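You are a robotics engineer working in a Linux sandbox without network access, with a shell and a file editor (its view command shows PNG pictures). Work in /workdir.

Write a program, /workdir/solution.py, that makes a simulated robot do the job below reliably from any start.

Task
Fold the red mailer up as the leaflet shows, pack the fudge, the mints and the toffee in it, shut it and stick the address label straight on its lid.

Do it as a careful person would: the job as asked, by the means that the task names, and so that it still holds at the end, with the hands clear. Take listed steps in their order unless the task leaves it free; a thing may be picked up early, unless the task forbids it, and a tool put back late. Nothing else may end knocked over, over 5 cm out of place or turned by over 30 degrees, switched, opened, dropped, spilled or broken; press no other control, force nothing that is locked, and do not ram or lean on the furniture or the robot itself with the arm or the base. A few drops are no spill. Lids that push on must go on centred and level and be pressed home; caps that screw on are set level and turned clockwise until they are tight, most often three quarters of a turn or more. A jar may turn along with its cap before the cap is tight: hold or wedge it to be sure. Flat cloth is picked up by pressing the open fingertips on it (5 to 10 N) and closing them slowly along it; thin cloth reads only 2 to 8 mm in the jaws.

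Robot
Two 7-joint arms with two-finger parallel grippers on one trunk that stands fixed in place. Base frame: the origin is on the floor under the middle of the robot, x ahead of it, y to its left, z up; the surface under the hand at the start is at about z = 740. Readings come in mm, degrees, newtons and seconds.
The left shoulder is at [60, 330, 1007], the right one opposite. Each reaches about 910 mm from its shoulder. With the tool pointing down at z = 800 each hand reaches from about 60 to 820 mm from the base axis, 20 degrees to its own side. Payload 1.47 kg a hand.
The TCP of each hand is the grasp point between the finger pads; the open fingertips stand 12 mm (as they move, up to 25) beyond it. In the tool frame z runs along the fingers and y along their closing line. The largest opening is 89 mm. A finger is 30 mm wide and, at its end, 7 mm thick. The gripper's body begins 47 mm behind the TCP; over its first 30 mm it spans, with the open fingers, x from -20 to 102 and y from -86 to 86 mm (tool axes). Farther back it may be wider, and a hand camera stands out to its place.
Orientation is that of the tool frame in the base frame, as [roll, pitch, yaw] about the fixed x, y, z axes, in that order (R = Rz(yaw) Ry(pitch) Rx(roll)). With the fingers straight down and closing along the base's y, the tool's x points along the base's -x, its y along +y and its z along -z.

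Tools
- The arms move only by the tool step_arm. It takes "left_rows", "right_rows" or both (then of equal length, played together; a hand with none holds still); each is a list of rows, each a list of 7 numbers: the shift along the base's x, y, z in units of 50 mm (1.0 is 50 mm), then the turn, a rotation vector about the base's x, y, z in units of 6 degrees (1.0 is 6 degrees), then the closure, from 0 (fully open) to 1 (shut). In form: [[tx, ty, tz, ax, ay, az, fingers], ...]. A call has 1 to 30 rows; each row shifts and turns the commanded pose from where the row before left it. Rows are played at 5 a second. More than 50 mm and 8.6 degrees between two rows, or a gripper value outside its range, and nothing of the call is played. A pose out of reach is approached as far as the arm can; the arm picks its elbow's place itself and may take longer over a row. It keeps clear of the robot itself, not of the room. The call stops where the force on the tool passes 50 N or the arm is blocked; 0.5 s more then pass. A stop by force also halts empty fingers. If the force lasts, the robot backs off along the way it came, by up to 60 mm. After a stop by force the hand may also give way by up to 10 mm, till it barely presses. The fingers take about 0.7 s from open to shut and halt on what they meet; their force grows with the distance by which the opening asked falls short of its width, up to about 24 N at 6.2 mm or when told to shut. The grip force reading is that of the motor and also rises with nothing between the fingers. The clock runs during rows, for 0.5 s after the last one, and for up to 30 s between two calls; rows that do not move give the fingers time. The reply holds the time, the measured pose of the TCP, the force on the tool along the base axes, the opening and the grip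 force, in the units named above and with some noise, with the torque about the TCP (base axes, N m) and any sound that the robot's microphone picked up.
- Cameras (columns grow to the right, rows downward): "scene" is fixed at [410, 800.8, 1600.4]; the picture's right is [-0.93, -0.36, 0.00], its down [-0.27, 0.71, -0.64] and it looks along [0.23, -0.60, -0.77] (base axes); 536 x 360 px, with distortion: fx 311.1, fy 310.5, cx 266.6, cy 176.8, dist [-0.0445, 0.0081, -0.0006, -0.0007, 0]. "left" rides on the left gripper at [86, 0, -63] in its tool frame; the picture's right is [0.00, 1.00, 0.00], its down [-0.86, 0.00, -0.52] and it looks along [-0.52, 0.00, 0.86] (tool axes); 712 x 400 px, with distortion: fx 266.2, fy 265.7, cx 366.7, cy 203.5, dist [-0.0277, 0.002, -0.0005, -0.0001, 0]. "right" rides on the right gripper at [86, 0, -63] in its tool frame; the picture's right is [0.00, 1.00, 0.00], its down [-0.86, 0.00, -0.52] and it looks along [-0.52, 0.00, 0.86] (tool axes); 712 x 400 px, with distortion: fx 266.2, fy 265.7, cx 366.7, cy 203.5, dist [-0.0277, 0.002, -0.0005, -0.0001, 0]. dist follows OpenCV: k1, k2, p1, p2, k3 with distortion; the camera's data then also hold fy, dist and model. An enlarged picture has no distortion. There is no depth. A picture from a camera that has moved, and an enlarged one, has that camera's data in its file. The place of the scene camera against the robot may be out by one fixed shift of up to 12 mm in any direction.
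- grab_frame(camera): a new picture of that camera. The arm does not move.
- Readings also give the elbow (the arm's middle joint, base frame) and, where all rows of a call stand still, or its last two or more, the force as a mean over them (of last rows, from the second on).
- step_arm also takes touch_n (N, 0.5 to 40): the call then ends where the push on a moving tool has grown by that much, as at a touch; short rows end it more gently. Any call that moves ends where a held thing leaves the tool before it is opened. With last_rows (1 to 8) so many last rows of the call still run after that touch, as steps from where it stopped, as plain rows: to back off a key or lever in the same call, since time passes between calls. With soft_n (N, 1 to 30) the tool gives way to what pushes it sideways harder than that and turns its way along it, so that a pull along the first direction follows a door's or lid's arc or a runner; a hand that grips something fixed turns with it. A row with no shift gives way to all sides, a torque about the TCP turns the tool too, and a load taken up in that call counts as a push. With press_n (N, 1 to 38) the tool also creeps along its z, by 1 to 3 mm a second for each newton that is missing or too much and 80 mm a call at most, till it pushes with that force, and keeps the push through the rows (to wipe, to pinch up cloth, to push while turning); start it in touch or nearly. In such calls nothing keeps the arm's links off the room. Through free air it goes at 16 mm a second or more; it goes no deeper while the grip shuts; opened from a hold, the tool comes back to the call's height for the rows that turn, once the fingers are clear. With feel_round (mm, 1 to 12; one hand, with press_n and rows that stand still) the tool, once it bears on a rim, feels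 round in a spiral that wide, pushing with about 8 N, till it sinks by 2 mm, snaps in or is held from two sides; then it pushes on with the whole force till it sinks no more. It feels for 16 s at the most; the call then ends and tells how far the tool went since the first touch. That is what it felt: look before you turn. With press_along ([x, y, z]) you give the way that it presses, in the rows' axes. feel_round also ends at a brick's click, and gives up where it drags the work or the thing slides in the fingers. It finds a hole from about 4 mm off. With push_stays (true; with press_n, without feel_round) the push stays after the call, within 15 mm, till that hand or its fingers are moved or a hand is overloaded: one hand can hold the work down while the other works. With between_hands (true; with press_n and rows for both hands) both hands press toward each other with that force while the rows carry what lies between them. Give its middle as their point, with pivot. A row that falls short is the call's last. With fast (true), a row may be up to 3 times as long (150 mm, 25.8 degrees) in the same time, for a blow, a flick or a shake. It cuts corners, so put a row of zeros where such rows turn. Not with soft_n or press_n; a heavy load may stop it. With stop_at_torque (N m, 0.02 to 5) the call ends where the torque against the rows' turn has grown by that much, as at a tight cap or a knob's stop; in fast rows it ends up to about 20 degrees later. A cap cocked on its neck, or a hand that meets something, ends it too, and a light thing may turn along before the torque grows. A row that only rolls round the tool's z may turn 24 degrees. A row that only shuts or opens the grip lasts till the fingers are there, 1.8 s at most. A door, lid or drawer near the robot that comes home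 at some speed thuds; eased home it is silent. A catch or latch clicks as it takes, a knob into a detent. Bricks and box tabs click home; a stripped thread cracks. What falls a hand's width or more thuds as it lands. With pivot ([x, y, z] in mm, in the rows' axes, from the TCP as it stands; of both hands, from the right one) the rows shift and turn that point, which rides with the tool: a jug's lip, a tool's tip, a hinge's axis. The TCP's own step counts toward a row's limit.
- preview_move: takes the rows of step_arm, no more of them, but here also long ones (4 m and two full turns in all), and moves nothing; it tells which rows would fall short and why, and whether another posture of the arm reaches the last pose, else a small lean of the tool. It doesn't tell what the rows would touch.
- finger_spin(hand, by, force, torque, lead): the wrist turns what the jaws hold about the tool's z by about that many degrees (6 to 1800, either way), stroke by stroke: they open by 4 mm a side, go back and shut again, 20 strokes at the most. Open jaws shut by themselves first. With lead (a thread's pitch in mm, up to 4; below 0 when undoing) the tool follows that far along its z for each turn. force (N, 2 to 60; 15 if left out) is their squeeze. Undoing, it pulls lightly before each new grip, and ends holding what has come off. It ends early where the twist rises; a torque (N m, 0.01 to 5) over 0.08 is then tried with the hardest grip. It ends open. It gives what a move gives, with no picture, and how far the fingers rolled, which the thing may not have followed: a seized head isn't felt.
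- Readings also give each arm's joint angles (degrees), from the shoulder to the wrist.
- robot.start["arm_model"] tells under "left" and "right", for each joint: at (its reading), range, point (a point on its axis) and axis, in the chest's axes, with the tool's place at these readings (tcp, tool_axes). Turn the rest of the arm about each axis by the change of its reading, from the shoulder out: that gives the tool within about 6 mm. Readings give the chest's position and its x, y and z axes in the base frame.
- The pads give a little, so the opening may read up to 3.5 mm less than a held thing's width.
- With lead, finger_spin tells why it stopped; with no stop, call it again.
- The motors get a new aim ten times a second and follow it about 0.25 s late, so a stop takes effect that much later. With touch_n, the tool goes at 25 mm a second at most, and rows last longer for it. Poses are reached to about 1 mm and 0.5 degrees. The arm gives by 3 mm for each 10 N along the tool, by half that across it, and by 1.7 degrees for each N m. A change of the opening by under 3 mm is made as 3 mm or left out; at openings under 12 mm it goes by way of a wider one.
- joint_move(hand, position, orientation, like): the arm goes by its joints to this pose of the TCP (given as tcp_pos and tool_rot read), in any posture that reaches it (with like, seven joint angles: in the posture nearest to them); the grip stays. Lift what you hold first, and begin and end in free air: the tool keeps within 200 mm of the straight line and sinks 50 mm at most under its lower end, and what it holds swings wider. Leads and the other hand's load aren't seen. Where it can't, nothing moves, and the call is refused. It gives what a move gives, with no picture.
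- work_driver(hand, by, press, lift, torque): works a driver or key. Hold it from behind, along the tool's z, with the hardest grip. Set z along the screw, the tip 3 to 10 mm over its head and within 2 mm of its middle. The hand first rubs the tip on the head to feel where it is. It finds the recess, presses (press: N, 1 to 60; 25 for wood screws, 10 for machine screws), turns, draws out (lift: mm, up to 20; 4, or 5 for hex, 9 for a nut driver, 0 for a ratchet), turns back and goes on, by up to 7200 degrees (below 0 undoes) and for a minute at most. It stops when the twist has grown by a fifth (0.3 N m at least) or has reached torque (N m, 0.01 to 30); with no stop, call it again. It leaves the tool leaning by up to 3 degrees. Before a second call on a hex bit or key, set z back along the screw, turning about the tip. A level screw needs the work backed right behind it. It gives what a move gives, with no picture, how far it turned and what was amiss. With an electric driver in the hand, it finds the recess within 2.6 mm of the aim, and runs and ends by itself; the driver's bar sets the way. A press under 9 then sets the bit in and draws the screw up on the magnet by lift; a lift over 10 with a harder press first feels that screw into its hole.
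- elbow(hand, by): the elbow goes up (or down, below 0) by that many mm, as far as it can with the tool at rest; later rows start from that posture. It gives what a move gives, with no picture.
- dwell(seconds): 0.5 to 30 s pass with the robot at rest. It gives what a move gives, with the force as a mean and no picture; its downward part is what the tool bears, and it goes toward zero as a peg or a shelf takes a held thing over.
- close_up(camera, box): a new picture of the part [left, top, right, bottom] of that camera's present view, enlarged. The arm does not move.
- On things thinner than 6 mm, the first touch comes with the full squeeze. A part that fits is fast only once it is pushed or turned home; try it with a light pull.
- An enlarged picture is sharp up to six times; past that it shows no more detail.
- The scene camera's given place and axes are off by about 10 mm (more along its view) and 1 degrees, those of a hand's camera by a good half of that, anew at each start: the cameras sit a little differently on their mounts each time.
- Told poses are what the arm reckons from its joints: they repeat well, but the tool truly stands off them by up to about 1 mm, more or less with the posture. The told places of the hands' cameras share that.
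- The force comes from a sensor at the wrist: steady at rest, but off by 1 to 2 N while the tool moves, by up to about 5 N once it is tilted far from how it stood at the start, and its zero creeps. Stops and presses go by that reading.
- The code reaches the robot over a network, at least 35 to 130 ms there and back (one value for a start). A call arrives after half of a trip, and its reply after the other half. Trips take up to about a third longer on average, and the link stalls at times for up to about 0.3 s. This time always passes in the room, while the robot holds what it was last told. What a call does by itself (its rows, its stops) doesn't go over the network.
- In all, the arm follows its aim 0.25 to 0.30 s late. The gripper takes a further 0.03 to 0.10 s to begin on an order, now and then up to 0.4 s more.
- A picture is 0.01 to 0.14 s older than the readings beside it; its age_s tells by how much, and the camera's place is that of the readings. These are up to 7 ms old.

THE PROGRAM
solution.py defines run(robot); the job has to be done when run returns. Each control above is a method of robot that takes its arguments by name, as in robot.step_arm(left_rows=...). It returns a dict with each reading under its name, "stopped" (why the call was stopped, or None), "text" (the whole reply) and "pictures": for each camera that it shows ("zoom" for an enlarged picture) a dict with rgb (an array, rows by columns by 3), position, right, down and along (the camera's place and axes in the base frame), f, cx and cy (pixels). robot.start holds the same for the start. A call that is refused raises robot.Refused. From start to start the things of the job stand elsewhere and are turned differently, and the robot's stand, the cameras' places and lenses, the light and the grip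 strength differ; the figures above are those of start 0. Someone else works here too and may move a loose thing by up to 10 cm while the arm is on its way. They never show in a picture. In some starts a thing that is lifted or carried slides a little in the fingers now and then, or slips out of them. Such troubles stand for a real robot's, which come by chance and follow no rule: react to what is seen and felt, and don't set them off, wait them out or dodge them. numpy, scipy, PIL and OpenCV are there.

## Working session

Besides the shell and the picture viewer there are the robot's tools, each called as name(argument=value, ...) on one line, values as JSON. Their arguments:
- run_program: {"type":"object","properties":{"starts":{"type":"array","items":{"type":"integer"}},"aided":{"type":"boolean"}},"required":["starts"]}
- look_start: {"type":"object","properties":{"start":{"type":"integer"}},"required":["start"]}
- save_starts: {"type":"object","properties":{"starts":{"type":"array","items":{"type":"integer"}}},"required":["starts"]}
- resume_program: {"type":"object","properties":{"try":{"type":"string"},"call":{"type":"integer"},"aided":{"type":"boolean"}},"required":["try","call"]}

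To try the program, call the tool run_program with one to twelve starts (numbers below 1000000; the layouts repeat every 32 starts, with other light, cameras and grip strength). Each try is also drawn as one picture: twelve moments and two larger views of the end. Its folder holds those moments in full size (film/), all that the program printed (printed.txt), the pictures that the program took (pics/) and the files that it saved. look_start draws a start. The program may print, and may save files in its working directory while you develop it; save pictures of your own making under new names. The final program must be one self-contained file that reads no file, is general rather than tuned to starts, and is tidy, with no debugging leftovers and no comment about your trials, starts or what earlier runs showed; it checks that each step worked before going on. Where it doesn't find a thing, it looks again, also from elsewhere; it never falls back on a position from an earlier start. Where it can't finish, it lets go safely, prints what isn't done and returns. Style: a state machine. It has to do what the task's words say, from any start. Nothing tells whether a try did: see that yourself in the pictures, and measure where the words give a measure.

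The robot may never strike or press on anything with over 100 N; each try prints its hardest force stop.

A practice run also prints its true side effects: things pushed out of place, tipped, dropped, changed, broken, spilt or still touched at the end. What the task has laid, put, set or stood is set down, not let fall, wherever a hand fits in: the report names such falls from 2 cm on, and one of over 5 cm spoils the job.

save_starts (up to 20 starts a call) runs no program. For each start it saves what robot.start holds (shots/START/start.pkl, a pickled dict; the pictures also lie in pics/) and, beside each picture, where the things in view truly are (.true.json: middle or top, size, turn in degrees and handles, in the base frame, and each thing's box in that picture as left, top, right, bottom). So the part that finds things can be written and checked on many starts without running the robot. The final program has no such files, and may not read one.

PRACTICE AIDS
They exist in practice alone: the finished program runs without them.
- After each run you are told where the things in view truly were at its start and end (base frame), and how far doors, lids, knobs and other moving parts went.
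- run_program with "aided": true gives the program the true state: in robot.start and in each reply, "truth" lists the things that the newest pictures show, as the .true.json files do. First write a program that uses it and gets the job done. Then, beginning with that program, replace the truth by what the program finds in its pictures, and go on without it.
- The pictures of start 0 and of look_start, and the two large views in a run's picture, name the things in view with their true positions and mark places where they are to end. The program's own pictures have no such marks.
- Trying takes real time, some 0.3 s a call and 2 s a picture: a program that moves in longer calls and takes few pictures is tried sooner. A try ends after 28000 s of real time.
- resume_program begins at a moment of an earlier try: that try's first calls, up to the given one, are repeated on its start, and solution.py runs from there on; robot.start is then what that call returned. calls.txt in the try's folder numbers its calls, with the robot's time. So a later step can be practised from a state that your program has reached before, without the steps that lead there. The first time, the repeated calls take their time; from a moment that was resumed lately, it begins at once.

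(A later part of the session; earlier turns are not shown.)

View /workdir/pics/m2.png

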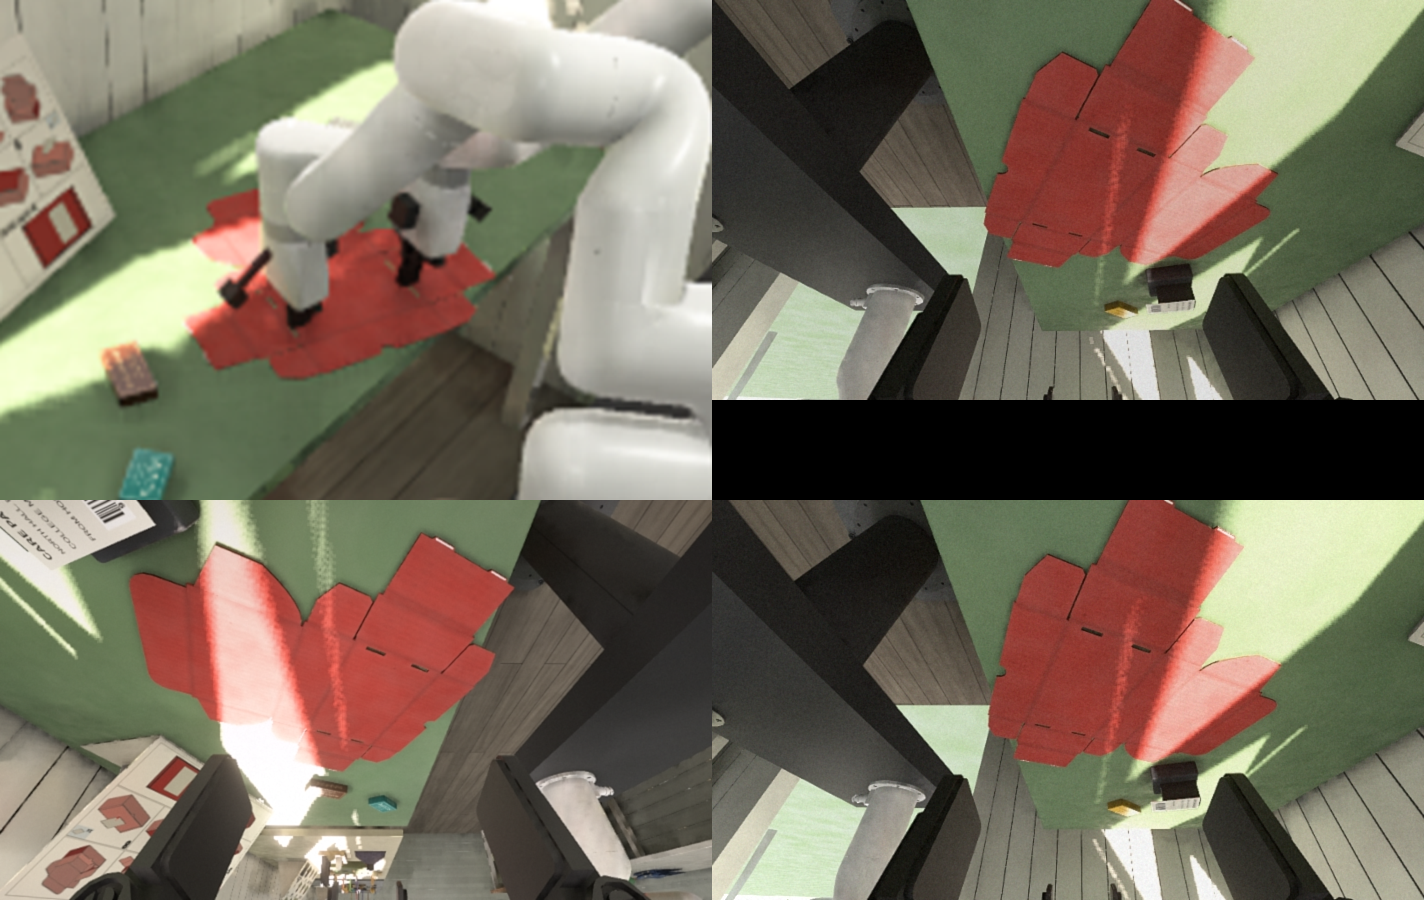

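```bash
cd /workdir && ls runs/083_start231 runs/071_start130; for r in 083_start231 071_start130 067_start112; do echo == $r; f=$(ls runs/$r/*log* 2>/dev/null | head -1); echo $f; [ -n "$f" ] && grep -n "passed its limit" -B4 -A2 $f | cut -c1-420 | head -24; done; cat tail_dev.py | head -70
```

```text
runs/071_start130:
calls.txt
film
film.png
fits.pkl
log.txt
pics
printed.txt
snaps.pkl
solution.py

runs/083_start231:
calls.txt
film
film.png
pics
printed.txt
solution.py
== 083_start231

== 071_start130
runs/071_start130/log.txt
23-23 39s grab_ place_blank:1438 watch:1180 look:1168 view:1161 right
24-24 42s step_ place_blank:1450 bring:337 |l [-89. -12.   9.] F[-0.  1. -0.] g0.0 |r [ 89. -12.  10.] F[ 0. -0.  0.] g0.0
25-25 43s step_ place_blank:1451 drag:1254 |l [-90. -12.   6.] F[-0.  0.  0.] g0.0 q[ 17 22 14 128  3 27 119] |r [ 90. -12.   5.] F[-0. -0.  0.] g0.0 q[ 44 19 -19 131 27 30 92]
26-26 45s step_ place_blank:1451 drag:1256 |l [-89. -12.   5.] F[-2. -2.  7.] g0.0 |r [ 90. -11.   5.] F[ 1. -3.  7.] g0.0
27:27 47s step_ place_blank:1451 drag:1261 |l [-111.  -61.    6.] F[-1.  0.  1.] g0.0 q[ 16 14 16 140  7 22 116] |r [ 70. -65.   5.] F[ 0. -1.  2.] g0.0 q[ 49 13 -18 140 26 25 97] NOTE stopped in row 8 (right hand): the force on the tool passed its limit at 50 N (the readings are from after the stop); the commanded pose is now the me
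28-28 51s step_ recover:1384 retreat:1333 |l [-123.  -61.   95.] F[-0.  0. -0.] g0.0
29-29 56s step_ recover:1384 retreat:1333 |r [ 83. -65.  94.] F[0. 0. 0.] g0.0
== 067_start112
runs/067_start112/log.txt
38-38 74s joint place_blank:1432 bring:324 repose:334 |l [-398.   95.  320.] F[0. 1. 0.] g88.7
39-39 78s step_ place_blank:1432 bring:327 |l [-91. -12.  10.] F[ 0.  0. -0.] g0.0 |r [ 90. -11.  10.] F[-0.  0. -0.] g0.0
40-40 79s step_ place_blank:1433 drag:1242 |l [-91. -12.   6.] F[ 0.  0. -0.] g0.0 q[ 57 22 -6 127 12 24 148] |r [ 90. -12.   5.] F[-0.  0.  1.] g0.0 q[ 67 15 -54 144 38 34 53]
41-41 80s step_ place_blank:1433 drag:1244 |l [-90. -12.   6.] F[-3. -1.  7.] g0.0 |r [ 90. -12.   5.] F[-1. -2.  7.] g0.0
42:42 83s step_ place_blank:1433 drag:1249 |l [-172.   -8.    6.] F[-0. -0.  1.] g0.0 q[ 49 12 -2 142 16 19 130] |r [  3. -37.   5.] F[-0. -0.  3.] g0.0 q[ 83  7 -55 151 32 25 80] NOTE stopped in row 12 (right hand): the force on the tool passed its limit at 50 N (the readings are from after the stop); the commanded pose is now the m
43-43 85s step_ recover:1366 retreat:1316 |l [-182.   -7.   75.] F[0. 0. 0.] g0.0
44-44 86s step_ recover:1366 retreat:1316 |r [ 13. -38.  75.] F[-0.  0.  0.] g0.0


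# ================================================================== development harness
import pickle, base64, time, traceback, zlib
np.set_printoptions(suppress=True, linewidth=200, precision=1)
TN = {"front": "front wall", "back": "back wall", "lid": "lid", "flap": "tuck flap"}
for _h in HANDS:
    TN.update({f"{_h} front ear": f"{_h} front ear", f"{_h} back ear": f"{_h} back ear", f"{_h} wing": f"{_h} lid wing",
               f"{_h} outer": f"{_h} outer wall", f"{_h} top": f"{_h} wall top", f"{_h} inner": f"{_h} inner wall"})
def _short(c): return c.replace("left ", "L").replace("right ", "R").replace("front ear", "fe").replace("back ear", "be")
class Proxy:
    def __init__(s, robot, n):
        s.r, s.n, s.start, s.Refused, s.T, s.now, s.clock = robot, n, dict(robot.start), robot.Refused, {}, {}, robot.start["clock"]
        s.log = open("log.txt", "w"); s.job = None
    def __getattr__(s, name):
        def call(**k):
            import sys
            f = sys._getframe(1); where = []
            while f:
                if f.f_code.co_name not in ("play", "move", "follow", "run", "wrapped", "<listcomp>", "<module>", "<lambda>") and "self" in f.f_locals and isinstance(f.f_locals["self"], (Cell, Hands)):
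                    where.append(f"{f.f_code.co_name}:{f.f_lineno}")
                f = f.f_back
            s.n += 1
            try: r = getattr(s.r, name)(**k)
            except s.Refused as e:
                print(s.n, "REFUSED", name, e, file=s.log, flush=True); raise
            s.clock = r.get("clock", s.clock)
            for t in r.get("truth", []): s.T[t["name"]] = s.now[t["name"]] = t
            line = f"{s.n} {s.clock:.0f}s {name[:5]} {' '.join(where[::-1])}"
            if name != "grab_frame":
                for h in HANDS:
                    if h + "_rows" in k or k.get("hand") == h:
                        F = s.job.frame if s.job.box else ROOM; a = Rotation.from_euler("xyz", r[h + "_tool_rot"], degrees=True).as_matrix(); g = r[h + "_finger_gap"]
                        line += f" |{h[0]} {F.local(np.array(r[h + '_tcp_pos']) + a[:, 2] * finger_reach(min(g, 88.7))).round()} F{(F.axes.T @ np.array(r.get(h + '_mean force', r[h + '_force']))).round()} g{g:.1f}" + (" q" + str(np.array(r[h + "_joint angles"]).round().astype(int)).replace("  ", " ") if r["stopped"] else "")
                notes = [l for l in r["text"].split("\n") if not l.startswith(("left_", "right_", "chest", "clock", "left joints", "right joints")) and "changed by as much" not in l and "stops so far" not in l]
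                if notes: line += " NOTE " + " / ".join(x[:150] for x in notes)
            else: line += " " + k["camera"]
            print(line, file=s.log, flush=True)
            return r
        return call
_fit = fit_mailer
def fit_mailer(views, state, choices):
    out = _fit(views, state, choices); MET.append(int(100 * out[1])); FITS.append((JOB[0].robot.n, len(views), dict(state), choices, (dict(out[0]), out[1]), dict(JOB[0].robot.now))); return out
MET, FITS, JOB = [], [], []
KEEP = ("gains", "mounts", "box", "edge", "easel", "label", "sweets", "packed", "unsure", "places", "labelled", "done", "visits")
def report(job):
    P = job.robot; o = ""
    if job.box and MET:
        b = job.box; t = P.now.get("red mailer"); o += f" met{MET} ({b['x']:.0f},{b['y']:.0f},{b['yaw']:.0f})"
        if t: o += f" err({b['x'] - t['centre'][0]:.0f},{b['y'] - t['centre'][1]:.0f},{wrap(b['yaw'] - t['yaw']):.0f})"
        for c in CREASES:
            t = P.now.get("red mailer " + TN[c]); v = t and t["now"]
            if abs(b[c] - SHOWN.get(c, (0, 0))[0]) > 5 or (t and abs(v - SHOWN.get(c, (0, 0))[1]) > 5):
                o += f" {_short(c)}={b[c]:.0f}" + (f"/{v:.0f}" if t else ""); SHOWN[c] = (b[c], v if t else b[c])
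    MET.clear(); P.now.clear(); return o
SHOWN = {}
def run(robot):
    saved = pickle.loads(zlib.decompress(base64.b64decode(RESUME))) if RESUME else None
    P = Proxy(robot, saved["n"] if saved else 0)
    if saved: P.start["arm_model"], P.start["chest position"] = saved["model"]
    job = P.job = Job(P); JOB[:] = [job]; snaps = {}
    if saved:
        for k in KEEP:
            if k in saved["job"]: setattr(job, k, saved["job"][k])
        if job.places: job.places = [Frame(*p) for p in job.places]
        job.hands.aim = {h: Pose(*p) for h, p in saved["aim"].items()}
    for name in [n for n, f in vars(Job).items() if callable(f)]:
        def wrapit(name, f):
            def wrapped(*a, **k):
                if name == "decide":
```

run_program(starts=[330,332,334,335,336,337,340,344,347,350,51239,777783])

```text
start 330: the program ran to its end; ended at 922 s after 402 calls; force stops 0; side effects: none; picture: runs/098_start330/film.png
truly, at the start (base frame, mm): red mailer middle [502.0, 115.0, 741.0], turned -114.0 degrees; fudge middle [477.0, 410.0, 749.0], turned -41.0 degrees; red mailer inside top [506.0, 114.0, 743.0], turned -114.0 degrees; mints middle [634.0, 503.0, 749.0], turned 98.0 degrees; toffee middle [409.0, -132.0, 749.0], turned -3.0 degrees; address label middle [660.0, -145.0, 810.0], turned -93.0 degrees; red mailer left front ear middle [475.0, 266.0, 742.0], turned to -0.0 degrees (shut 90.0, open 0.0); red mailer left inner wall middle [583.0, 295.0, 742.0], turned to -0.0 degrees (shut 90.0, open 0.0); red mailer left wall top middle [570.0, 266.0, 742.0], turned to -0.0 degrees (shut 90.0, open 0.0); red mailer left outer wall middle [556.0, 236.0, 742.0], turned to -0.0 degrees (shut 90.0, open 0.0); red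 mailer right inner wall middle [421.0, -64.0, 741.0], turned to 0.0 degrees (shut 90.0, open 0.0); red mailer left back ear middle [633.0, 195.0, 741.0], turned to 0.0 degrees (shut 90.0, open 0.0); red mailer right wall top middle [434.0, -35.0, 741.0], turned to 0.0 degrees (shut 90.0, open 0.0); red mailer front wall middle [422.0, 151.0, 741.0], turned to 0.0 degrees (shut 90.0, open 0.0); red mailer right outer wall middle [448.0, -6.0, 741.0], turned to 0.0 degrees (shut 90.0, open 0.0); red mailer right front ear middle [371.0, 36.0, 741.0], turned to -0.0 degrees (shut 90.0, open 0.0)
truly, at the end (base frame, mm): address label middle [402.0, -23.0, 799.0], turned -88.0 degrees; red mailer right wall top middle [413.0, -104.0, 800.0], turned to 89.0 degrees (shut 90.0, open 0.0); red mailer left wall top middle [404.0, 96.0, 800.0], turned to 88.4 degrees (shut 90.0, open 0.0); red mailer right outer wall middle [413.0, -108.0, 771.0], turned to 89.5 degrees (shut 90.0, open 0.0); red mailer right lid wing middle [413.0, -96.0, 776.0], turned to 89.8 degrees (shut 90.0, open 0.0); red mailer left outer wall middle [404.0, 99.0, 771.0], turned to 89.5 degrees (shut 90.0, open 0.0); red mailer right inner wall middle [412.0, -100.0, 771.0], turned to 90.3 degrees (shut 90.0, open 0.0); red mailer left lid wing middle [405.0, 88.0, 776.0], turned to 90.0 degrees (shut 90.0, open 0.0); red mailer left inner wall middle [404.0, 92.0, 771.0], turned to 90.9 degrees (shut 90.0, open 0.0); red mailer lid middle [409.0, -4.0, 797.0], turned to 91.5 degrees (shut 90.0, open 0.0); red mailer front wall middle [349.0, -7.0, 770.0], turned to 89.3 degrees (shut 90.0, open 0.0); red mailer back wall middle [467.0, -2.0, 771.0], turned to 90.8 degrees (shut 90.0, open 0.0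); label stand middle [669.0, -145.0, 775.0], turned -93.0 degrees
truly, parts that move: red mailer left front ear turns from 90 (shut) to 0 (open) degrees: -0 at the start, -75.7 to 172 on the way, 89.5 at the end; red mailer left inner wall turns from 90 (shut) to 0 (open) degrees: -0 at the start, -0 to 104.7 on the way, 90.9 at the end; red mailer left wall top turns from 90 (shut) to 0 (open) degrees: -0 at the start, -0 to 89.9 on the way, 88.4 at the end; red mailer left outer wall turns from 90 (shut) to 0 (open) degrees: -0 at the start, -0 to 90.5 on the way, 89.5 at the end; red mailer right inner wall turns from 90 (shut) to 0 (open) degrees: 0 at the start, 0 to 110.1 on the way, 90.3 at the end; red mailer left back ear turns from 90 (shut) to 0 (open) degrees: 0 at the start, -36.7 to 165.8 on the way, 89.5 at the end; red mailer right wall top turns from 90 (shut) to 0 (open) degrees: 0 at the start, -0.5 to 94.6 on the way, 89 at the end; red mailer front wall turns from 90 (shut) to 0 (open) degrees: 0 at the start, -4.5 to 160.5 on the way, 89.3 at the end
pack: the toffee slipped out
pack: the fingers don't get round the toffee
The mailer is packed, shut and labelled.

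start 332: the program ran to its end; ended at 920 s after 402 calls; force stops 0; side effects: none; picture: runs/098_start332/film.png
truly, at the start (base frame, mm): red mailer middle [540.0, 12.0, 741.0], turned -73.0 degrees; fudge middle [686.0, 240.0, 749.0], turned 158.0 degrees; red mailer inside top [544.0, 13.0, 743.0], turned -73.0 degrees; mints middle [635.0, 387.0, 749.0], turned -16.0 degrees; toffee middle [614.0, -410.0, 749.0], turned -42.0 degrees; address label middle [797.0, -299.0, 810.0], turned -116.0 degrees; red mailer right inner wall middle [599.0, -176.0, 741.0], turned to 0.0 degrees (shut 90.0, open 0.0); red mailer right wall top middle [589.0, -145.0, 741.0], turned to 0.0 degrees (shut 90.0, open 0.0); red mailer right outer wall middle [580.0, -114.0, 741.0], turned to -0.0 degrees (shut 90.0, open 0.0); red mailer right front ear middle [495.0, -134.0, 741.0], turned to -0.0 degrees (shut 90.0, open 0.0); red mailer right back ear middle [660.0, -82.0, 741.0], turned to 0.0 degrees (shut 90.0, open 0.0); label stand middle [805.0, -303.0, 775.0], turned -116.0 degrees; red mailer front wall middle [456.0, -14.0, 741.0], turned to 0.0 degrees (shut 90.0, open 0.0); red mailer right lid wing middle [741.0, -43.0, 741.0], turned to 0.0 degrees (shut 90.0, open 0.0); red mailer back wall middle [624.0, 38.0, 741.0], turned to -0.0 degrees (shut 90.0, open 0.0); red mailer lid middle [706.0, 64.0, 741.0], turned to -0.0 degrees (shut 90.0, open 0.0)
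truly, at the end (base frame, mm): address label middle [496.0, -25.0, 800.0], turned -95.0 degrees; red mailer right wall top middle [487.0, -104.0, 800.0], turned to 88.9 degrees (shut 90.0, open 0.0); red mailer left wall top middle [503.0, 96.0, 800.0], turned to 88.9 degrees (shut 90.0, open 0.0); red mailer right outer wall middle [487.0, -107.0, 771.0], turned to 89.5 degrees (shut 90.0, open 0.0); red mailer right lid wing middle [488.0, -96.0, 776.0], turned to 89.9 degrees (shut 90.0, open 0.0); red mailer right inner wall middle [487.0, -100.0, 771.0], turned to 90.3 degrees (shut 90.0, open 0.0); red mailer left outer wall middle [503.0, 99.0, 771.0], turned to 89.5 degrees (shut 90.0, open 0.0); red mailer left lid wing middle [503.0, 88.0, 776.0], turned to 89.7 degrees (shut 90.0, open 0.0); red mailer left inner wall middle [503.0, 92.0, 771.0], turned to 90.4 degrees (shut 90.0, open 0.0); red mailer lid middle [496.0, -4.0, 797.0], turned to 91.5 degrees (shut 90.0, open 0.0); red mailer front wall middle [436.0, 1.0, 770.0], turned to 89.4 degrees (shut 90.0, open 0.0); red mailer tuck flap middle [439.0, 0.0, 769.0], turned to 88.0 degrees (shut 90.0, open 0.0); red mailer back wall middle [553.0, -9.0, 771.0], turned to 90.8 degrees (shut 90.0, open 0.0)
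truly, parts that move: red mailer right inner wall turns from 90 (shut) to 0 (open) degrees: 0 at the start, 0 to 110.1 on the way, 90.3 at the end; red mailer right wall top turns from 90 (shut) to 0 (open) degrees: 0 at the start, 0 to 95.2 on the way, 88.9 at the end; red mailer right outer wall turns from 90 (shut) to 0 (open) degrees: -0 at the start, -0 to 90.5 on the way, 89.5 at the end; red mailer right front ear turns from 90 (shut) to 0 (open) degrees: -0 at the start, -70 to 172 on the way, 89.5 at the end; red mailer right back ear turns from 90 (shut) to 0 (open) degrees: 0 at the start, -67.5 to 167.4 on the way, 89.5 at the end; red mailer front wall turns from 90 (shut) to 0 (open) degrees: 0 at the start, -4.1 to 159 on the way, 89.4 at the end; red mailer right lid wing turns from 90 (shut) to 0 (open) degrees: 0 at the start, 0 to 172 on the way, 89.9 at the end; red mailer back wall turns from 90 (shut) to 0 (open) degrees: -0 at the start, -0.5 to 161.5 on the way, 90.8 at the end
The mailer is packed, shut and labelled.

start 334: the program ran to its end; ended at 933 s after 419 calls; force stops 0; side effects: none; picture: runs/098_start334/film.png
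truly, at the start (base frame, mm): red mailer middle [530.0, -134.0, 741.0], turned 145.0 degrees; fudge middle [424.0, 160.0, 749.0], turned 177.0 degrees; red mailer inside top [528.0, -137.0, 743.0], turned 145.0 degrees; mints middle [663.0, 190.0, 749.0], turned 36.0 degrees; toffee middle [507.0, -533.0, 749.0], turned 74.0 degrees; address label middle [678.0, -417.0, 810.0], turned -128.0 degrees; red mailer lid middle [430.0, -276.0, 741.0], turned to -0.0 degrees (shut 90.0, open 0.0); red mailer left lid wing middle [522.0, -343.0, 741.0], turned to 0.0 degrees (shut 90.0, open 0.0); red mailer back wall middle [480.0, -206.0, 741.0], turned to -0.0 degrees (shut 90.0, open 0.0); red mailer tuck flap middle [382.0, -344.0, 741.0], turned to -0.0 degrees (shut 90.0, open 0.0); red mailer left back ear middle [583.0, -277.0, 741.0], turned to 0.0 degrees (shut 90.0, open 0.0); red mailer right lid wing middle [337.0, -212.0, 741.0], turned to 0.0 degrees (shut 90.0, open 0.0); red mailer right inner wall middle [370.0, -20.0, 741.0], turned to 0.0 degrees (shut 90.0, open 0.0); red mailer right wall top middle [396.0, -39.0, 741.0], turned to 0.0 degrees (shut 90.0, open 0.0); red mailer right front ear middle [478.0, 10.0, 741.0], turned to -0.0 degrees (shut 90.0, open 0.0); red mailer left outer wall middle [639.0, -210.0, 741.0], turned to -0.0 degrees (shut 90.0, open 0.0)
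truly, at the end (base frame, mm): address label middle [401.0, -19.0, 799.0], turned -89.0 degrees; red mailer left wall top middle [408.0, 101.0, 800.0], turned to 89.1 degrees (shut 90.0, open 0.0); red mailer right wall top middle [410.0, -100.0, 799.0], turned to 92.1 degrees (shut 90.0, open 0.0); red mailer left outer wall middle [408.0, 104.0, 771.0], turned to 89.5 degrees (shut 90.0, open 0.0); red mailer right outer wall middle [410.0, -103.0, 771.0], turned to 89.5 degrees (shut 90.0, open 0.0); red mailer left lid wing middle [409.0, 93.0, 776.0], turned to 90.2 degrees (shut 90.0, open 0.0); red mailer right lid wing middle [410.0, -91.0, 776.0], turned to 89.7 degrees (shut 90.0, open 0.0); red mailer left inner wall middle [408.0, 97.0, 771.0], turned to 90.2 degrees (shut 90.0, open 0.0); red mailer right inner wall middle [410.0, -96.0, 771.0], turned to 87.2 degrees (shut 90.0, open 0.0); red mailer lid middle [410.0, 1.0, 797.0], turned to 91.5 degrees (shut 90.0, open 0.0); red mailer front wall middle [350.0, 0.0, 770.0], turned to 89.4 degrees (shut 90.0, open 0.0); red mailer tuck flap middle [353.0, 0.0, 769.0], turned to 88.0 degrees (shut 90.0, open 0.0); red mailer back wall middle [468.0, 1.0, 771.0], turned to 90.8 degrees (shut 90.0, open 0.0); label stand middle [685.0, -423.0, 775.0], turned -128.0 degrees
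truly, parts that move: red mailer lid turns from 90 (shut) to 0 (open) degrees: -0 at the start, -0.7 to 91.5 on the way, 91.5 at the end; red mailer left lid wing turns from 90 (shut) to 0 (open) degrees: 0 at the start, 0 to 172 on the way, 90.2 at the end; red mailer back wall turns from 90 (shut) to 0 (open) degrees: -0 at the start, -0.5 to 157.1 on the way, 90.8 at the end; red mailer tuck flap turns from 90 (shut) to 0 (open) degrees: -0 at the start, -1.4 to 99.5 on the way, 88 at the end; red mailer left back ear turns from 90 (shut) to 0 (open) degrees: 0 at the start, -54.7 to 170.9 on the way, 89.5 at the end; red mailer right lid wing turns from 90 (shut) to 0 (open) degrees: 0 at the start, 0 to 172 on the way, 89.7 at the end; red mailer right inner wall turns from 90 (shut) to 0 (open) degrees: 0 at the start, 0 to 100.2 on the way, 87.2 at the end; red mailer right wall top turns from 90 (shut) to 0 (open) degrees: 0 at the start, -0.5 to 94.9 on the way, 92.1 at the end
The mailer is packed, shut and labelled.

start 335: the program ran to its end; ended at 917 s after 409 calls; force stops 0; side effects: none; picture: runs/098_start335/film.png
truly, at the start (base frame, mm): red mailer middle [526.0, 27.0, 741.0], turned 39.0 degrees; fudge middle [585.0, 421.0, 749.0], turned 143.0 degrees; red mailer inside top [524.0, 30.0, 743.0], turned 39.0 degrees; mints middle [421.0, 439.0, 749.0], turned 155.0 degrees; toffee middle [486.0, -304.0, 749.0], turned -34.0 degrees; address label middle [674.0, -188.0, 810.0], turned -84.0 degrees; red mailer right lid wing middle [502.0, 235.0, 741.0], turned to 0.0 degrees (shut 90.0, open 0.0); red mailer tuck flap middle [363.0, 226.0, 741.0], turned to -0.0 degrees (shut 90.0, open 0.0); red mailer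 lid middle [415.0, 162.0, 741.0], turned to -0.0 degrees (shut 90.0, open 0.0); red mailer right back ear middle [569.0, 174.0, 741.0], turned to 0.0 degrees (shut 90.0, open 0.0); red mailer back wall middle [470.0, 95.0, 741.0], turned to -0.0 degrees (shut 90.0, open 0.0); red mailer left front ear middle [484.0, -120.0, 741.0], turned to -0.0 degrees (shut 90.0, open 0.0); red mailer left wall top middle [399.0, -77.0, 741.0], turned to 0.0 degrees (shut 90.0, open 0.0); red mailer left inner wall middle [374.0, -98.0, 741.0], turned to 0.0 degrees (shut 90.0, open 0.0); red mailer left lid wing middle [327.0, 91.0, 741.0], turned to 0.0 degrees (shut 90.0, open 0.0); red mailer left outer wall middle [424.0, -57.0, 741.0], turned to -0.0 degrees (shut 90.0, open 0.0)
truly, at the end (base frame, mm): address label middle [410.0, -23.0, 799.0], turned -94.0 degrees; red mailer right wall top middle [402.0, -101.0, 800.0], turned to 90.0 degrees (shut 90.0, open 0.0); red mailer left wall top middle [413.0, 99.0, 800.0], turned to 87.5 degrees (shut 90.0, open 0.0); red mailer right outer wall middle [401.0, -104.0, 771.0], turned to 89.5 degrees (shut 90.0, open 0.0); red mailer left outer wall middle [413.0, 103.0, 771.0], turned to 89.5 degrees (shut 90.0, open 0.0); red mailer right lid wing middle [402.0, -93.0, 776.0], turned to 90.0 degrees (shut 90.0, open 0.0); red mailer left lid wing middle [413.0, 91.0, 776.0], turned to 89.9 degrees (shut 90.0, open 0.0); red mailer right inner wall middle [402.0, -97.0, 771.0], turned to 89.3 degrees (shut 90.0, open 0.0); red mailer left inner wall middle [412.0, 96.0, 771.0], turned to 91.7 degrees (shut 90.0, open 0.0); red mailer lid middle [408.0, -1.0, 797.0], turned to 91.5 degrees (shut 90.0, open 0.0); red mailer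 front wall middle [348.0, 3.0, 770.0], turned to 89.4 degrees (shut 90.0, open 0.0); red mailer tuck flap middle [351.0, 2.0, 769.0], turned to 88.0 degrees (shut 90.0, open 0.0); red mailer back wall middle [466.0, -4.0, 771.0], turned to 90.8 degrees (shut 90.0, open 0.0); label stand middle [682.0, -187.0, 775.0], turned -84.0 degrees
truly, parts that move: red mailer right lid wing turns from 90 (shut) to 0 (open) degrees: 0 at the start, 0 to 172 on the way, 90 at the end; red mailer tuck flap turns from 90 (shut) to 0 (open) degrees: -0 at the start, -1.2 to 99.4 on the way, 88 at the end; red mailer lid turns from 90 (shut) to 0 (open) degrees: -0 at the start, -0.4 to 91.5 on the way, 91.5 at the end; red mailer right back ear turns from 90 (shut) to 0 (open) degrees: 0 at the start, -35.4 to 165 on the way, 89.5 at the end; red mailer back wall turns from 90 (shut) to 0 (open) degrees: -0 at the start, -0.8 to 151.5 on the way, 90.8 at the end; red mailer left front ear turns from 90 (shut) to 0 (open) degrees: -0 at the start, -76.1 to 172 on the way, 89.5 at the end; red mailer left wall top turns from 90 (shut) to 0 (open) degrees: 0 at the start, 0 to 88.4 on the way, 87.5 at the end; red mailer left inner wall turns from 90 (shut) to 0 (open) degrees: 0 at the start, 0 to 108 on the way, 91.7 at the end
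The mailer is packed, shut and labelled.

start 336: the program ran to its end; ended at 910 s after 405 calls; force stops 0; side effects: none; picture: runs/098_start336/film.png
truly, at the start (base frame, mm): red mailer middle [419.0, -148.0, 741.0], turned -72.0 degrees; fudge middle [394.0, 202.0, 749.0], turned -99.0 degrees; red mailer inside top [423.0, -147.0, 743.0], turned -72.0 degrees; mints middle [502.0, 236.0, 749.0], turned 74.0 degrees; toffee middle [326.0, -427.0, 749.0], turned 114.0 degrees; address label middle [422.0, -437.0, 810.0], turned -85.0 degrees; red mailer left back ear middle [463.0, -2.0, 741.0], turned to 0.0 degrees (shut 90.0, open 0.0); red mailer left lid wing middle [552.0, 13.0, 741.0], turned to 0.0 degrees (shut 90.0, open 0.0); red mailer left inner wall middle [359.0, 39.0, 741.0], turned to 0.0 degrees (shut 90.0, open 0.0); red mailer left wall top middle [369.0, 9.0, 741.0], turned to 0.0 degrees (shut 90.0, open 0.0); red mailer left outer wall middle [379.0, -22.0, 741.0], turned to -0.0 degrees (shut 90.0, open 0.0); red mailer right front ear middle [375.0, -295.0, 741.0], turned to -0.0 degrees (shut 90.0, open 0.0); red mailer right outer wall middle [459.0, -275.0, 741.0], turned to -0.0 degrees (shut 90.0, open 0.0); red mailer lid middle [585.0, -95.0, 741.0], turned to -0.0 degrees (shut 90.0, open 0.0); mailer leaflet middle [735.0, 240.0, 873.0], turned -80.0 degrees; red mailer back wall middle [503.0, -122.0, 741.0], turned to -0.0 degrees (shut 90.0, open 0.0)
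truly, at the end (base frame, mm): address label middle [433.0, -3.0, 799.0], turned -92.0 degrees; red mailer left wall top middle [442.0, 117.0, 800.0], turned to 84.8 degrees (shut 90.0, open 0.0); red mailer right wall top middle [431.0, -83.0, 799.0], turned to 90.7 degrees (shut 90.0, open 0.0); red mailer left outer wall middle [442.0, 120.0, 771.0], turned to 89.5 degrees (shut 90.0, open 0.0); red mailer left lid wing middle [442.0, 109.0, 776.0], turned to 89.9 degrees (shut 90.0, open 0.0); label stand middle [431.0, -436.0, 775.0], turned -85.0 degrees; red mailer left inner wall middle [441.0, 113.0, 772.0], turned to 94.5 degrees (shut 90.0, open 0.0); red mailer right outer wall middle [431.0, -87.0, 771.0], turned to 89.5 degrees (shut 90.0, open 0.0); red mailer right lid wing middle [432.0, -75.0, 776.0], turned to 89.9 degrees (shut 90.0, open 0.0); red mailer right inner wall middle [431.0, -80.0, 771.0], turned to 88.6 degrees (shut 90.0, open 0.0); red mailer lid middle [437.0, 17.0, 797.0], turned to 91.5 degrees (shut 90.0, open 0.0); red mailer front wall middle [377.0, 20.0, 770.0], turned to 89.4 degrees (shut 90.0, open 0.0); red mailer tuck flap middle [380.0, 20.0, 769.0], turned to 88.0 degrees (shut 90.0, open 0.0); red mailer back wall middle [495.0, 14.0, 771.0], turned to 90.8 degrees (shut 90.0, open 0.0); mailer leaflet middle [735.0, 240.0, 873.0], turned -80.0 degrees
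truly, parts that move: red mailer left back ear turns from 90 (shut) to 0 (open) degrees: 0 at the start, -39.3 to 168.4 on the way, 89.5 at the end; red mailer left lid wing turns from 90 (shut) to 0 (open) degrees: 0 at the start, 0 to 172 on the way, 89.9 at the end; red mailer left inner wall turns from 90 (shut) to 0 (open) degrees: 0 at the start, 0 to 117.5 on the way, 94.5 at the end; red mailer left wall top turns from 90 (shut) to 0 (open) degrees: 0 at the start, -0.5 to 86.3 on the way, 84.8 at the end; red mailer left outer wall turns from 90 (shut) to 0 (open) degrees: -0 at the start, -0.2 to 90.4 on the way, 89.5 at the end; red mailer right front ear turns from 90 (shut) to 0 (open) degrees: -0 at the start, -76.1 to 172 on the way, 89.5 at the end; red mailer right outer wall turns from 90 (shut) to 0 (open) degrees: -0 at the start, -0 to 90.5 on the way, 89.5 at the end; red mailer lid turns from 90 (shut) to 0 (open) degrees: -0 at the start, -0.9 to 91.5 on the way, 91.5 at the end
pack: the fingers don't get round the toffee
The mailer is packed, shut and labelled.

start 337: the program ran to its end; ended at 918 s after 401 calls; force stops 0; side effects: none; picture: runs/098_start337/film.png
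truly, at the start (base frame, mm): red mailer middle [414.0, 116.0, 741.0], turned -118.0 degrees; fudge middle [415.0, 533.0, 749.0], turned -53.0 degrees; red mailer inside top [418.0, 114.0, 743.0], turned -118.0 degrees; mints middle [584.0, 361.0, 749.0], turned -72.0 degrees; toffee middle [428.0, -277.0, 749.0], turned -135.0 degrees; address label middle [550.0, -248.0, 810.0], turned -80.0 degrees; red mailer right back ear middle [432.0, -36.0, 741.0], turned to 0.0 degrees (shut 90.0, open 0.0); red mailer right lid wing middle [517.0, -67.0, 741.0], turned to 0.0 degrees (shut 90.0, open 0.0); red mailer right outer wall middle [352.0, -2.0, 741.0], turned to -0.0 degrees (shut 90.0, open 0.0); red mailer right wall top middle [337.0, -30.0, 741.0], turned to 0.0 degrees (shut 90.0, open 0.0); red mailer right inner wall middle [322.0, -58.0, 741.0], turned to 0.0 degrees (shut 90.0, open 0.0); red mailer back wall middle [492.0, 74.0, 741.0], turned to -0.0 degrees (shut 90.0, open 0.0); red mailer lid middle [569.0, 34.0, 741.0], turned to -0.0 degrees (shut 90.0, open 0.0); label stand middle [559.0, -247.0, 775.0], turned -80.0 degrees; red mailer left front ear middle [396.0, 267.0, 741.0], turned to -0.0 degrees (shut 90.0, open 0.0); red mailer tuck flap middle [642.0, -5.0, 741.0], turned to -0.0 degrees (shut 90.0, open 0.0)
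truly, at the end (base frame, mm): address label middle [435.0, 72.0, 799.0], turned -88.0 degrees; red mailer left wall top middle [435.0, 190.0, 799.0], turned to 90.5 degrees (shut 90.0, open 0.0); red mailer left lid wing middle [436.0, 181.0, 776.0], turned to 90.3 degrees (shut 90.0, open 0.0); red mailer left outer wall middle [435.0, 193.0, 771.0], turned to 89.5 degrees (shut 90.0, open 0.0); red mailer left inner wall middle [435.0, 186.0, 771.0], turned to 88.8 degrees (shut 90.0, open 0.0); red mailer lid middle [439.0, 89.0, 797.0], turned to 91.5 degrees (shut 90.0, open 0.0); label stand middle [559.0, -246.0, 775.0], turned -80.0 degrees; red mailer front wall middle [379.0, 87.0, 770.0], turned to 89.4 degrees (shut 90.0, open 0.0); red mailer tuck flap middle [382.0, 88.0, 769.0], turned to 88.0 degrees (shut 90.0, open 0.0); red mailer back wall middle [497.0, 91.0, 771.0], turned to 90.8 degrees (shut 90.0, open 0.0); red mailer right wall top middle [442.0, -11.0, 800.0], turned to 89.1 degrees (shut 90.0, open 0.0); red mailer right outer wall middle [442.0, -14.0, 771.0], turned to 89.5 degrees (shut 90.0, open 0.0); red mailer right lid wing middle [442.0, -2.0, 776.0], turned to 90.3 degrees (shut 90.0, open 0.0); red mailer right inner wall middle [442.0, -7.0, 771.0], turned to 90.2 degrees (shut 90.0, open 0.0)
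truly, parts that move: red mailer right back ear turns from 90 (shut) to 0 (open) degrees: 0 at the start, -42.9 to 169.3 on the way, 89.5 at the end; red mailer right lid wing turns from 90 (shut) to 0 (open) degrees: 0 at the start, 0 to 172 on the way, 90.3 at the end; red mailer right outer wall turns from 90 (shut) to 0 (open) degrees: -0 at the start, -0.1 to 90.5 on the way, 89.5 at the end; red mailer right wall top turns from 90 (shut) to 0 (open) degrees: 0 at the start, -0.6 to 95.8 on the way, 89.1 at the end; red mailer right inner wall turns from 90 (shut) to 0 (open) degrees: 0 at the start, 0 to 109.9 on the way, 90.2 at the end; red mailer back wall turns from 90 (shut) to 0 (open) degrees: -0 at the start, -0.6 to 153.9 on the way, 90.8 at the end; red mailer lid turns from 90 (shut) to 0 (open) degrees: -0 at the start, -0.4 to 91.5 on the way, 91.5 at the end; red mailer left front ear turns from 90 (shut) to 0 (open) degrees: -0 at the start, -76.5 to 172 on the way, 89.5 at the end
The mailer is packed, shut and labelled.

start 340: the program ran to its end; ended at 895 s after 380 calls; force stops 0; side effects: none; picture: runs/098_start340/film.png
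truly, at the start (base frame, mm): red mailer middle [592.0, -49.0, 741.0], turned -114.0 degrees; fudge middle [477.0, 154.0, 749.0], turned 92.0 degrees; red mailer inside top [596.0, -50.0, 743.0], turned -114.0 degrees; mints middle [619.0, 256.0, 749.0], turned -172.0 degrees; toffee middle [567.0, -518.0, 749.0], turned 153.0 degrees; address label middle [779.0, -431.0, 810.0], turned -106.0 degrees; red mailer left front ear middle [565.0, 102.0, 741.0], turned to -0.0 degrees (shut 90.0, open 0.0); red mailer right inner wall middle [512.0, -228.0, 741.0], turned to 0.0 degrees (shut 90.0, open 0.0); red mailer right wall top middle [525.0, -199.0, 741.0], turned to 0.0 degrees (shut 90.0, open 0.0); red mailer right outer wall middle [538.0, -169.0, 741.0], turned to -0.0 degrees (shut 90.0, open 0.0); red mailer right front ear middle [462.0, -128.0, 741.0], turned to -0.0 degrees (shut 90.0, open 0.0); red mailer front wall middle [512.0, -13.0, 741.0], turned to 0.0 degrees (shut 90.0, open 0.0); red mailer left outer wall middle [647.0, 72.0, 741.0], turned to -0.0 degrees (shut 90.0, open 0.0); red mailer left wall top middle [660.0, 102.0, 741.0], turned to 0.0 degrees (shut 90.0, open 0.0); red mailer left inner wall middle [673.0, 131.0, 741.0], turned to 0.0 degrees (shut 90.0, open 0.0); red mailer right back ear middle [620.0, -199.0, 741.0], turned to 0.0 degrees (shut 90.0, open 0.0)
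truly, at the end (base frame, mm): address label middle [511.0, -25.0, 799.0], turned -90.0 degrees; red mailer right wall top middle [510.0, -103.0, 800.0], turned to 88.4 degrees (shut 90.0, open 0.0); red mailer left wall top middle [510.0, 97.0, 800.0], turned to 88.9 degrees (shut 90.0, open 0.0); red mailer right outer wall middle [510.0, -106.0, 771.0], turned to 89.5 degrees (shut 90.0, open 0.0); red mailer right lid wing middle [510.0, -95.0, 776.0], turned to 90.4 degrees (shut 90.0, open 0.0); red mailer left outer wall middle [510.0, 101.0, 771.0], turned to 89.5 degrees (shut 90.0, open 0.0); red mailer right inner wall middle [510.0, -99.0, 771.0], turned to 90.8 degrees (shut 90.0, open 0.0); red mailer left lid wing middle [510.0, 89.0, 776.0], turned to 90.1 degrees (shut 90.0, open 0.0); red mailer left inner wall middle [510.0, 94.0, 771.0], turned to 90.4 degrees (shut 90.0, open 0.0); red mailer lid middle [511.0, -3.0, 797.0], turned to 91.5 degrees (shut 90.0, open 0.0); red mailer front wall middle [451.0, -3.0, 770.0], turned to 89.4 degrees (shut 90.0, open 0.0); red mailer tuck flap middle [454.0, -3.0, 769.0], turned to 88.0 degrees (shut 90.0, open 0.0); red mailer back wall middle [569.0, -3.0, 771.0], turned to 90.8 degrees (shut 90.0, open 0.0)
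truly, parts that move: red mailer left front ear turns from 90 (shut) to 0 (open) degrees: -0 at the start, -74.7 to 172 on the way, 89.5 at the end; red mailer right inner wall turns from 90 (shut) to 0 (open) degrees: 0 at the start, 0 to 109.6 on the way, 90.8 at the end; red mailer right wall top turns from 90 (shut) to 0 (open) degrees: 0 at the start, 0 to 94.2 on the way, 88.4 at the end; red mailer right outer wall turns from 90 (shut) to 0 (open) degrees: -0 at the start, -0 to 90.4 on the way, 89.5 at the end; red mailer right front ear turns from 90 (shut) to 0 (open) degrees: -0 at the start, -74.7 to 172 on the way, 89.5 at the end; red mailer front wall turns from 90 (shut) to 0 (open) degrees: 0 at the start, -4.3 to 160.2 on the way, 89.4 at the end; red mailer left outer wall turns from 90 (shut) to 0 (open) degrees: -0 at the start, -0.2 to 90.4 on the way, 89.5 at the end; red mailer left wall top turns from 90 (shut) to 0 (open) degrees: 0 at the start, -0.5 to 95.2 on the way, 88.9 at the end
The mailer is packed, shut and labelled.

start 344: the program ran to its end; ended at 960 s after 411 calls; force stops 0; side effects: none; picture: runs/098_start344/film.png
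truly, at the start (base frame, mm): red mailer middle [588.0, 4.0, 741.0], turned -87.0 degrees; fudge middle [600.0, 343.0, 749.0], turned 98.0 degrees; red mailer inside top [592.0, 4.0, 743.0], turned -87.0 degrees; mints middle [815.0, 242.0, 749.0], turned 176.0 degrees; toffee middle [566.0, -326.0, 749.0], turned 50.0 degrees; address label middle [692.0, -392.0, 810.0], turned -90.0 degrees; red mailer left front ear middle [495.0, 125.0, 741.0], turned to -0.0 degrees (shut 90.0, open 0.0); red mailer right front ear middle [508.0, -127.0, 741.0], turned to -0.0 degrees (shut 90.0, open 0.0); red mailer left inner wall middle [578.0, 200.0, 741.0], turned to 0.0 degrees (shut 90.0, open 0.0); red mailer left wall top middle [580.0, 168.0, 741.0], turned to 0.0 degrees (shut 90.0, open 0.0); red mailer left outer wall middle [581.0, 136.0, 741.0], turned to -0.0 degrees (shut 90.0, open 0.0); red mailer right inner wall middle [599.0, -193.0, 741.0], turned to 0.0 degrees (shut 90.0, open 0.0); red mailer right wall top middle [597.0, -161.0, 741.0], turned to 0.0 degrees (shut 90.0, open 0.0); red mailer front wall middle [501.0, -1.0, 741.0], turned to 0.0 degrees (shut 90.0, open 0.0); red mailer right outer wall middle [595.0, -129.0, 741.0], turned to -0.0 degrees (shut 90.0, open 0.0); red mailer left back ear middle [668.0, 134.0, 741.0], turned to 0.0 degrees (shut 90.0, open 0.0)
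truly, at the end (base frame, mm): toffee middle [500.0, -40.0, 752.0], turned 173.0 degrees; address label middle [692.0, -392.0, 810.0], turned -90.0 degrees; red mailer left wall top middle [528.0, 115.0, 800.0], turned to 88.2 degrees (shut 90.0, open 0.0); red mailer right wall top middle [506.0, -85.0, 800.0], turned to 89.2 degrees (shut 90.0, open 0.0); red mailer left lid wing middle [524.0, 104.0, 786.0], turned to 97.3 degrees (shut 90.0, open 0.0); red mailer left outer wall middle [529.0, 118.0, 771.0], turned to 89.5 degrees (shut 90.0, open 0.0); red mailer right lid wing middle [504.0, -76.0, 786.0], turned to 90.1 degrees (shut 90.0, open 0.0); red mailer right outer wall middle [506.0, -88.0, 771.0], turned to 89.5 degrees (shut 90.0, open 0.0); red mailer tuck flap middle [462.0, 21.0, 788.0], turned to 97.0 degrees (shut 90.0, open 0.0); red mailer lid middle [518.0, 15.0, 807.0], turned to 81.5 degrees (shut 90.0, open 0.0); red mailer front wall middle [458.0, 22.0, 770.0], turned to 89.6 degrees (shut 90.0, open 0.0); red mailer back wall middle [575.0, 9.0, 771.0], turned to 91.3 degrees (shut 90.0, open 0.0); label stand middle [701.0, -392.0, 775.0], turned -90.0 degrees
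truly, parts that move: red mailer left front ear turns from 90 (shut) to 0 (open) degrees: -0 at the start, -69.7 to 172 on the way, 89.5 at the end; red mailer right front ear turns from 90 (shut) to 0 (open) degrees: -0 at the start, -69.7 to 172 on the way, 89.5 at the end; red mailer left inner wall turns from 90 (shut) to 0 (open) degrees: 0 at the start, 0 to 109.9 on the way, 91.1 at the end; red mailer left wall top turns from 90 (shut) to 0 (open) degrees: 0 at the start, -0.5 to 97.3 on the way, 88.2 at the end; red mailer left outer wall turns from 90 (shut) to 0 (open) degrees: -0 at the start, -0.3 to 90.4 on the way, 89.5 at the end; red mailer right inner wall turns from 90 (shut) to 0 (open) degrees: 0 at the start, 0 to 109.4 on the way, 90.1 at the end; red mailer right wall top turns from 90 (shut) to 0 (open) degrees: 0 at the start, 0 to 95 on the way, 89.2 at the end; red mailer front wall turns from 90 (shut) to 0 (open) degrees: 0 at the start, -3.9 to 158.9 on the way, 89.6 at the end
The mailer has come too near the table's edge.
Not done: shut the lid, stick on the label

start 347: the program ran to its end; ended at 885 s after 394 calls; force stops 0; side effects: none; picture: runs/098_start347/film.png
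truly, at the start (base frame, mm): red mailer middle [445.0, 1.0, 741.0], turned -77.0 degrees; fudge middle [385.0, 447.0, 749.0], turned -145.0 degrees; red mailer inside top [449.0, 2.0, 743.0], turned -77.0 degrees; mints middle [566.0, 292.0, 749.0], turned -162.0 degrees; toffee middle [433.0, -274.0, 749.0], turned -71.0 degrees; address label middle [606.0, -236.0, 810.0], turned -128.0 degrees; red mailer right outer wall middle [475.0, -128.0, 741.0], turned to -0.0 degrees (shut 90.0, open 0.0); red mailer right wall top middle [482.0, -159.0, 741.0], turned to 0.0 degrees (shut 90.0, open 0.0); red mailer right front ear middle [389.0, -141.0, 741.0], turned to -0.0 degrees (shut 90.0, open 0.0); red mailer right inner wall middle [490.0, -190.0, 741.0], turned to 0.0 degrees (shut 90.0, open 0.0); red mailer right back ear middle [558.0, -102.0, 741.0], turned to 0.0 degrees (shut 90.0, open 0.0); red mailer front wall middle [359.0, -19.0, 741.0], turned to 0.0 degrees (shut 90.0, open 0.0); red mailer back wall middle [531.0, 21.0, 741.0], turned to -0.0 degrees (shut 90.0, open 0.0); label stand middle [613.0, -242.0, 775.0], turned -128.0 degrees; red mailer right lid wing middle [642.0, -69.0, 741.0], turned to 0.0 degrees (shut 90.0, open 0.0); red mailer lid middle [615.0, 41.0, 741.0], turned to -0.0 degrees (shut 90.0, open 0.0)
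truly, at the end (base frame, mm): address label middle [347.0, -27.0, 800.0], turned -89.0 degrees; red mailer right wall top middle [348.0, -108.0, 799.0], turned to 91.8 degrees (shut 90.0, open 0.0); red mailer left wall top middle [345.0, 92.0, 800.0], turned to 90.2 degrees (shut 90.0, open 0.0); red mailer right outer wall middle [348.0, -111.0, 771.0], turned to 89.5 degrees (shut 90.0, open 0.0); red mailer right lid wing middle [349.0, -100.0, 776.0], turned to 89.9 degrees (shut 90.0, open 0.0); red mailer right inner wall middle [348.0, -104.0, 771.0], turned to 87.5 degrees (shut 90.0, open 0.0); red mailer left outer wall middle [345.0, 96.0, 771.0], turned to 89.5 degrees (shut 90.0, open 0.0); red mailer left lid wing middle [345.0, 84.0, 776.0], turned to 89.6 degrees (shut 90.0, open 0.0); red mailer left inner wall middle [345.0, 89.0, 771.0], turned to 89.1 degrees (shut 90.0, open 0.0); label stand middle [613.0, -242.0, 775.0], turned -128.0 degrees; red mailer lid middle [347.0, -8.0, 797.0], turned to 91.5 degrees (shut 90.0, open 0.0); red mailer back wall middle [405.0, -7.0, 771.0], turned to 90.8 degrees (shut 90.0, open 0.0); red mailer front wall middle [287.0, -9.0, 770.0], turned to 89.4 degrees (shut 90.0, open 0.0)
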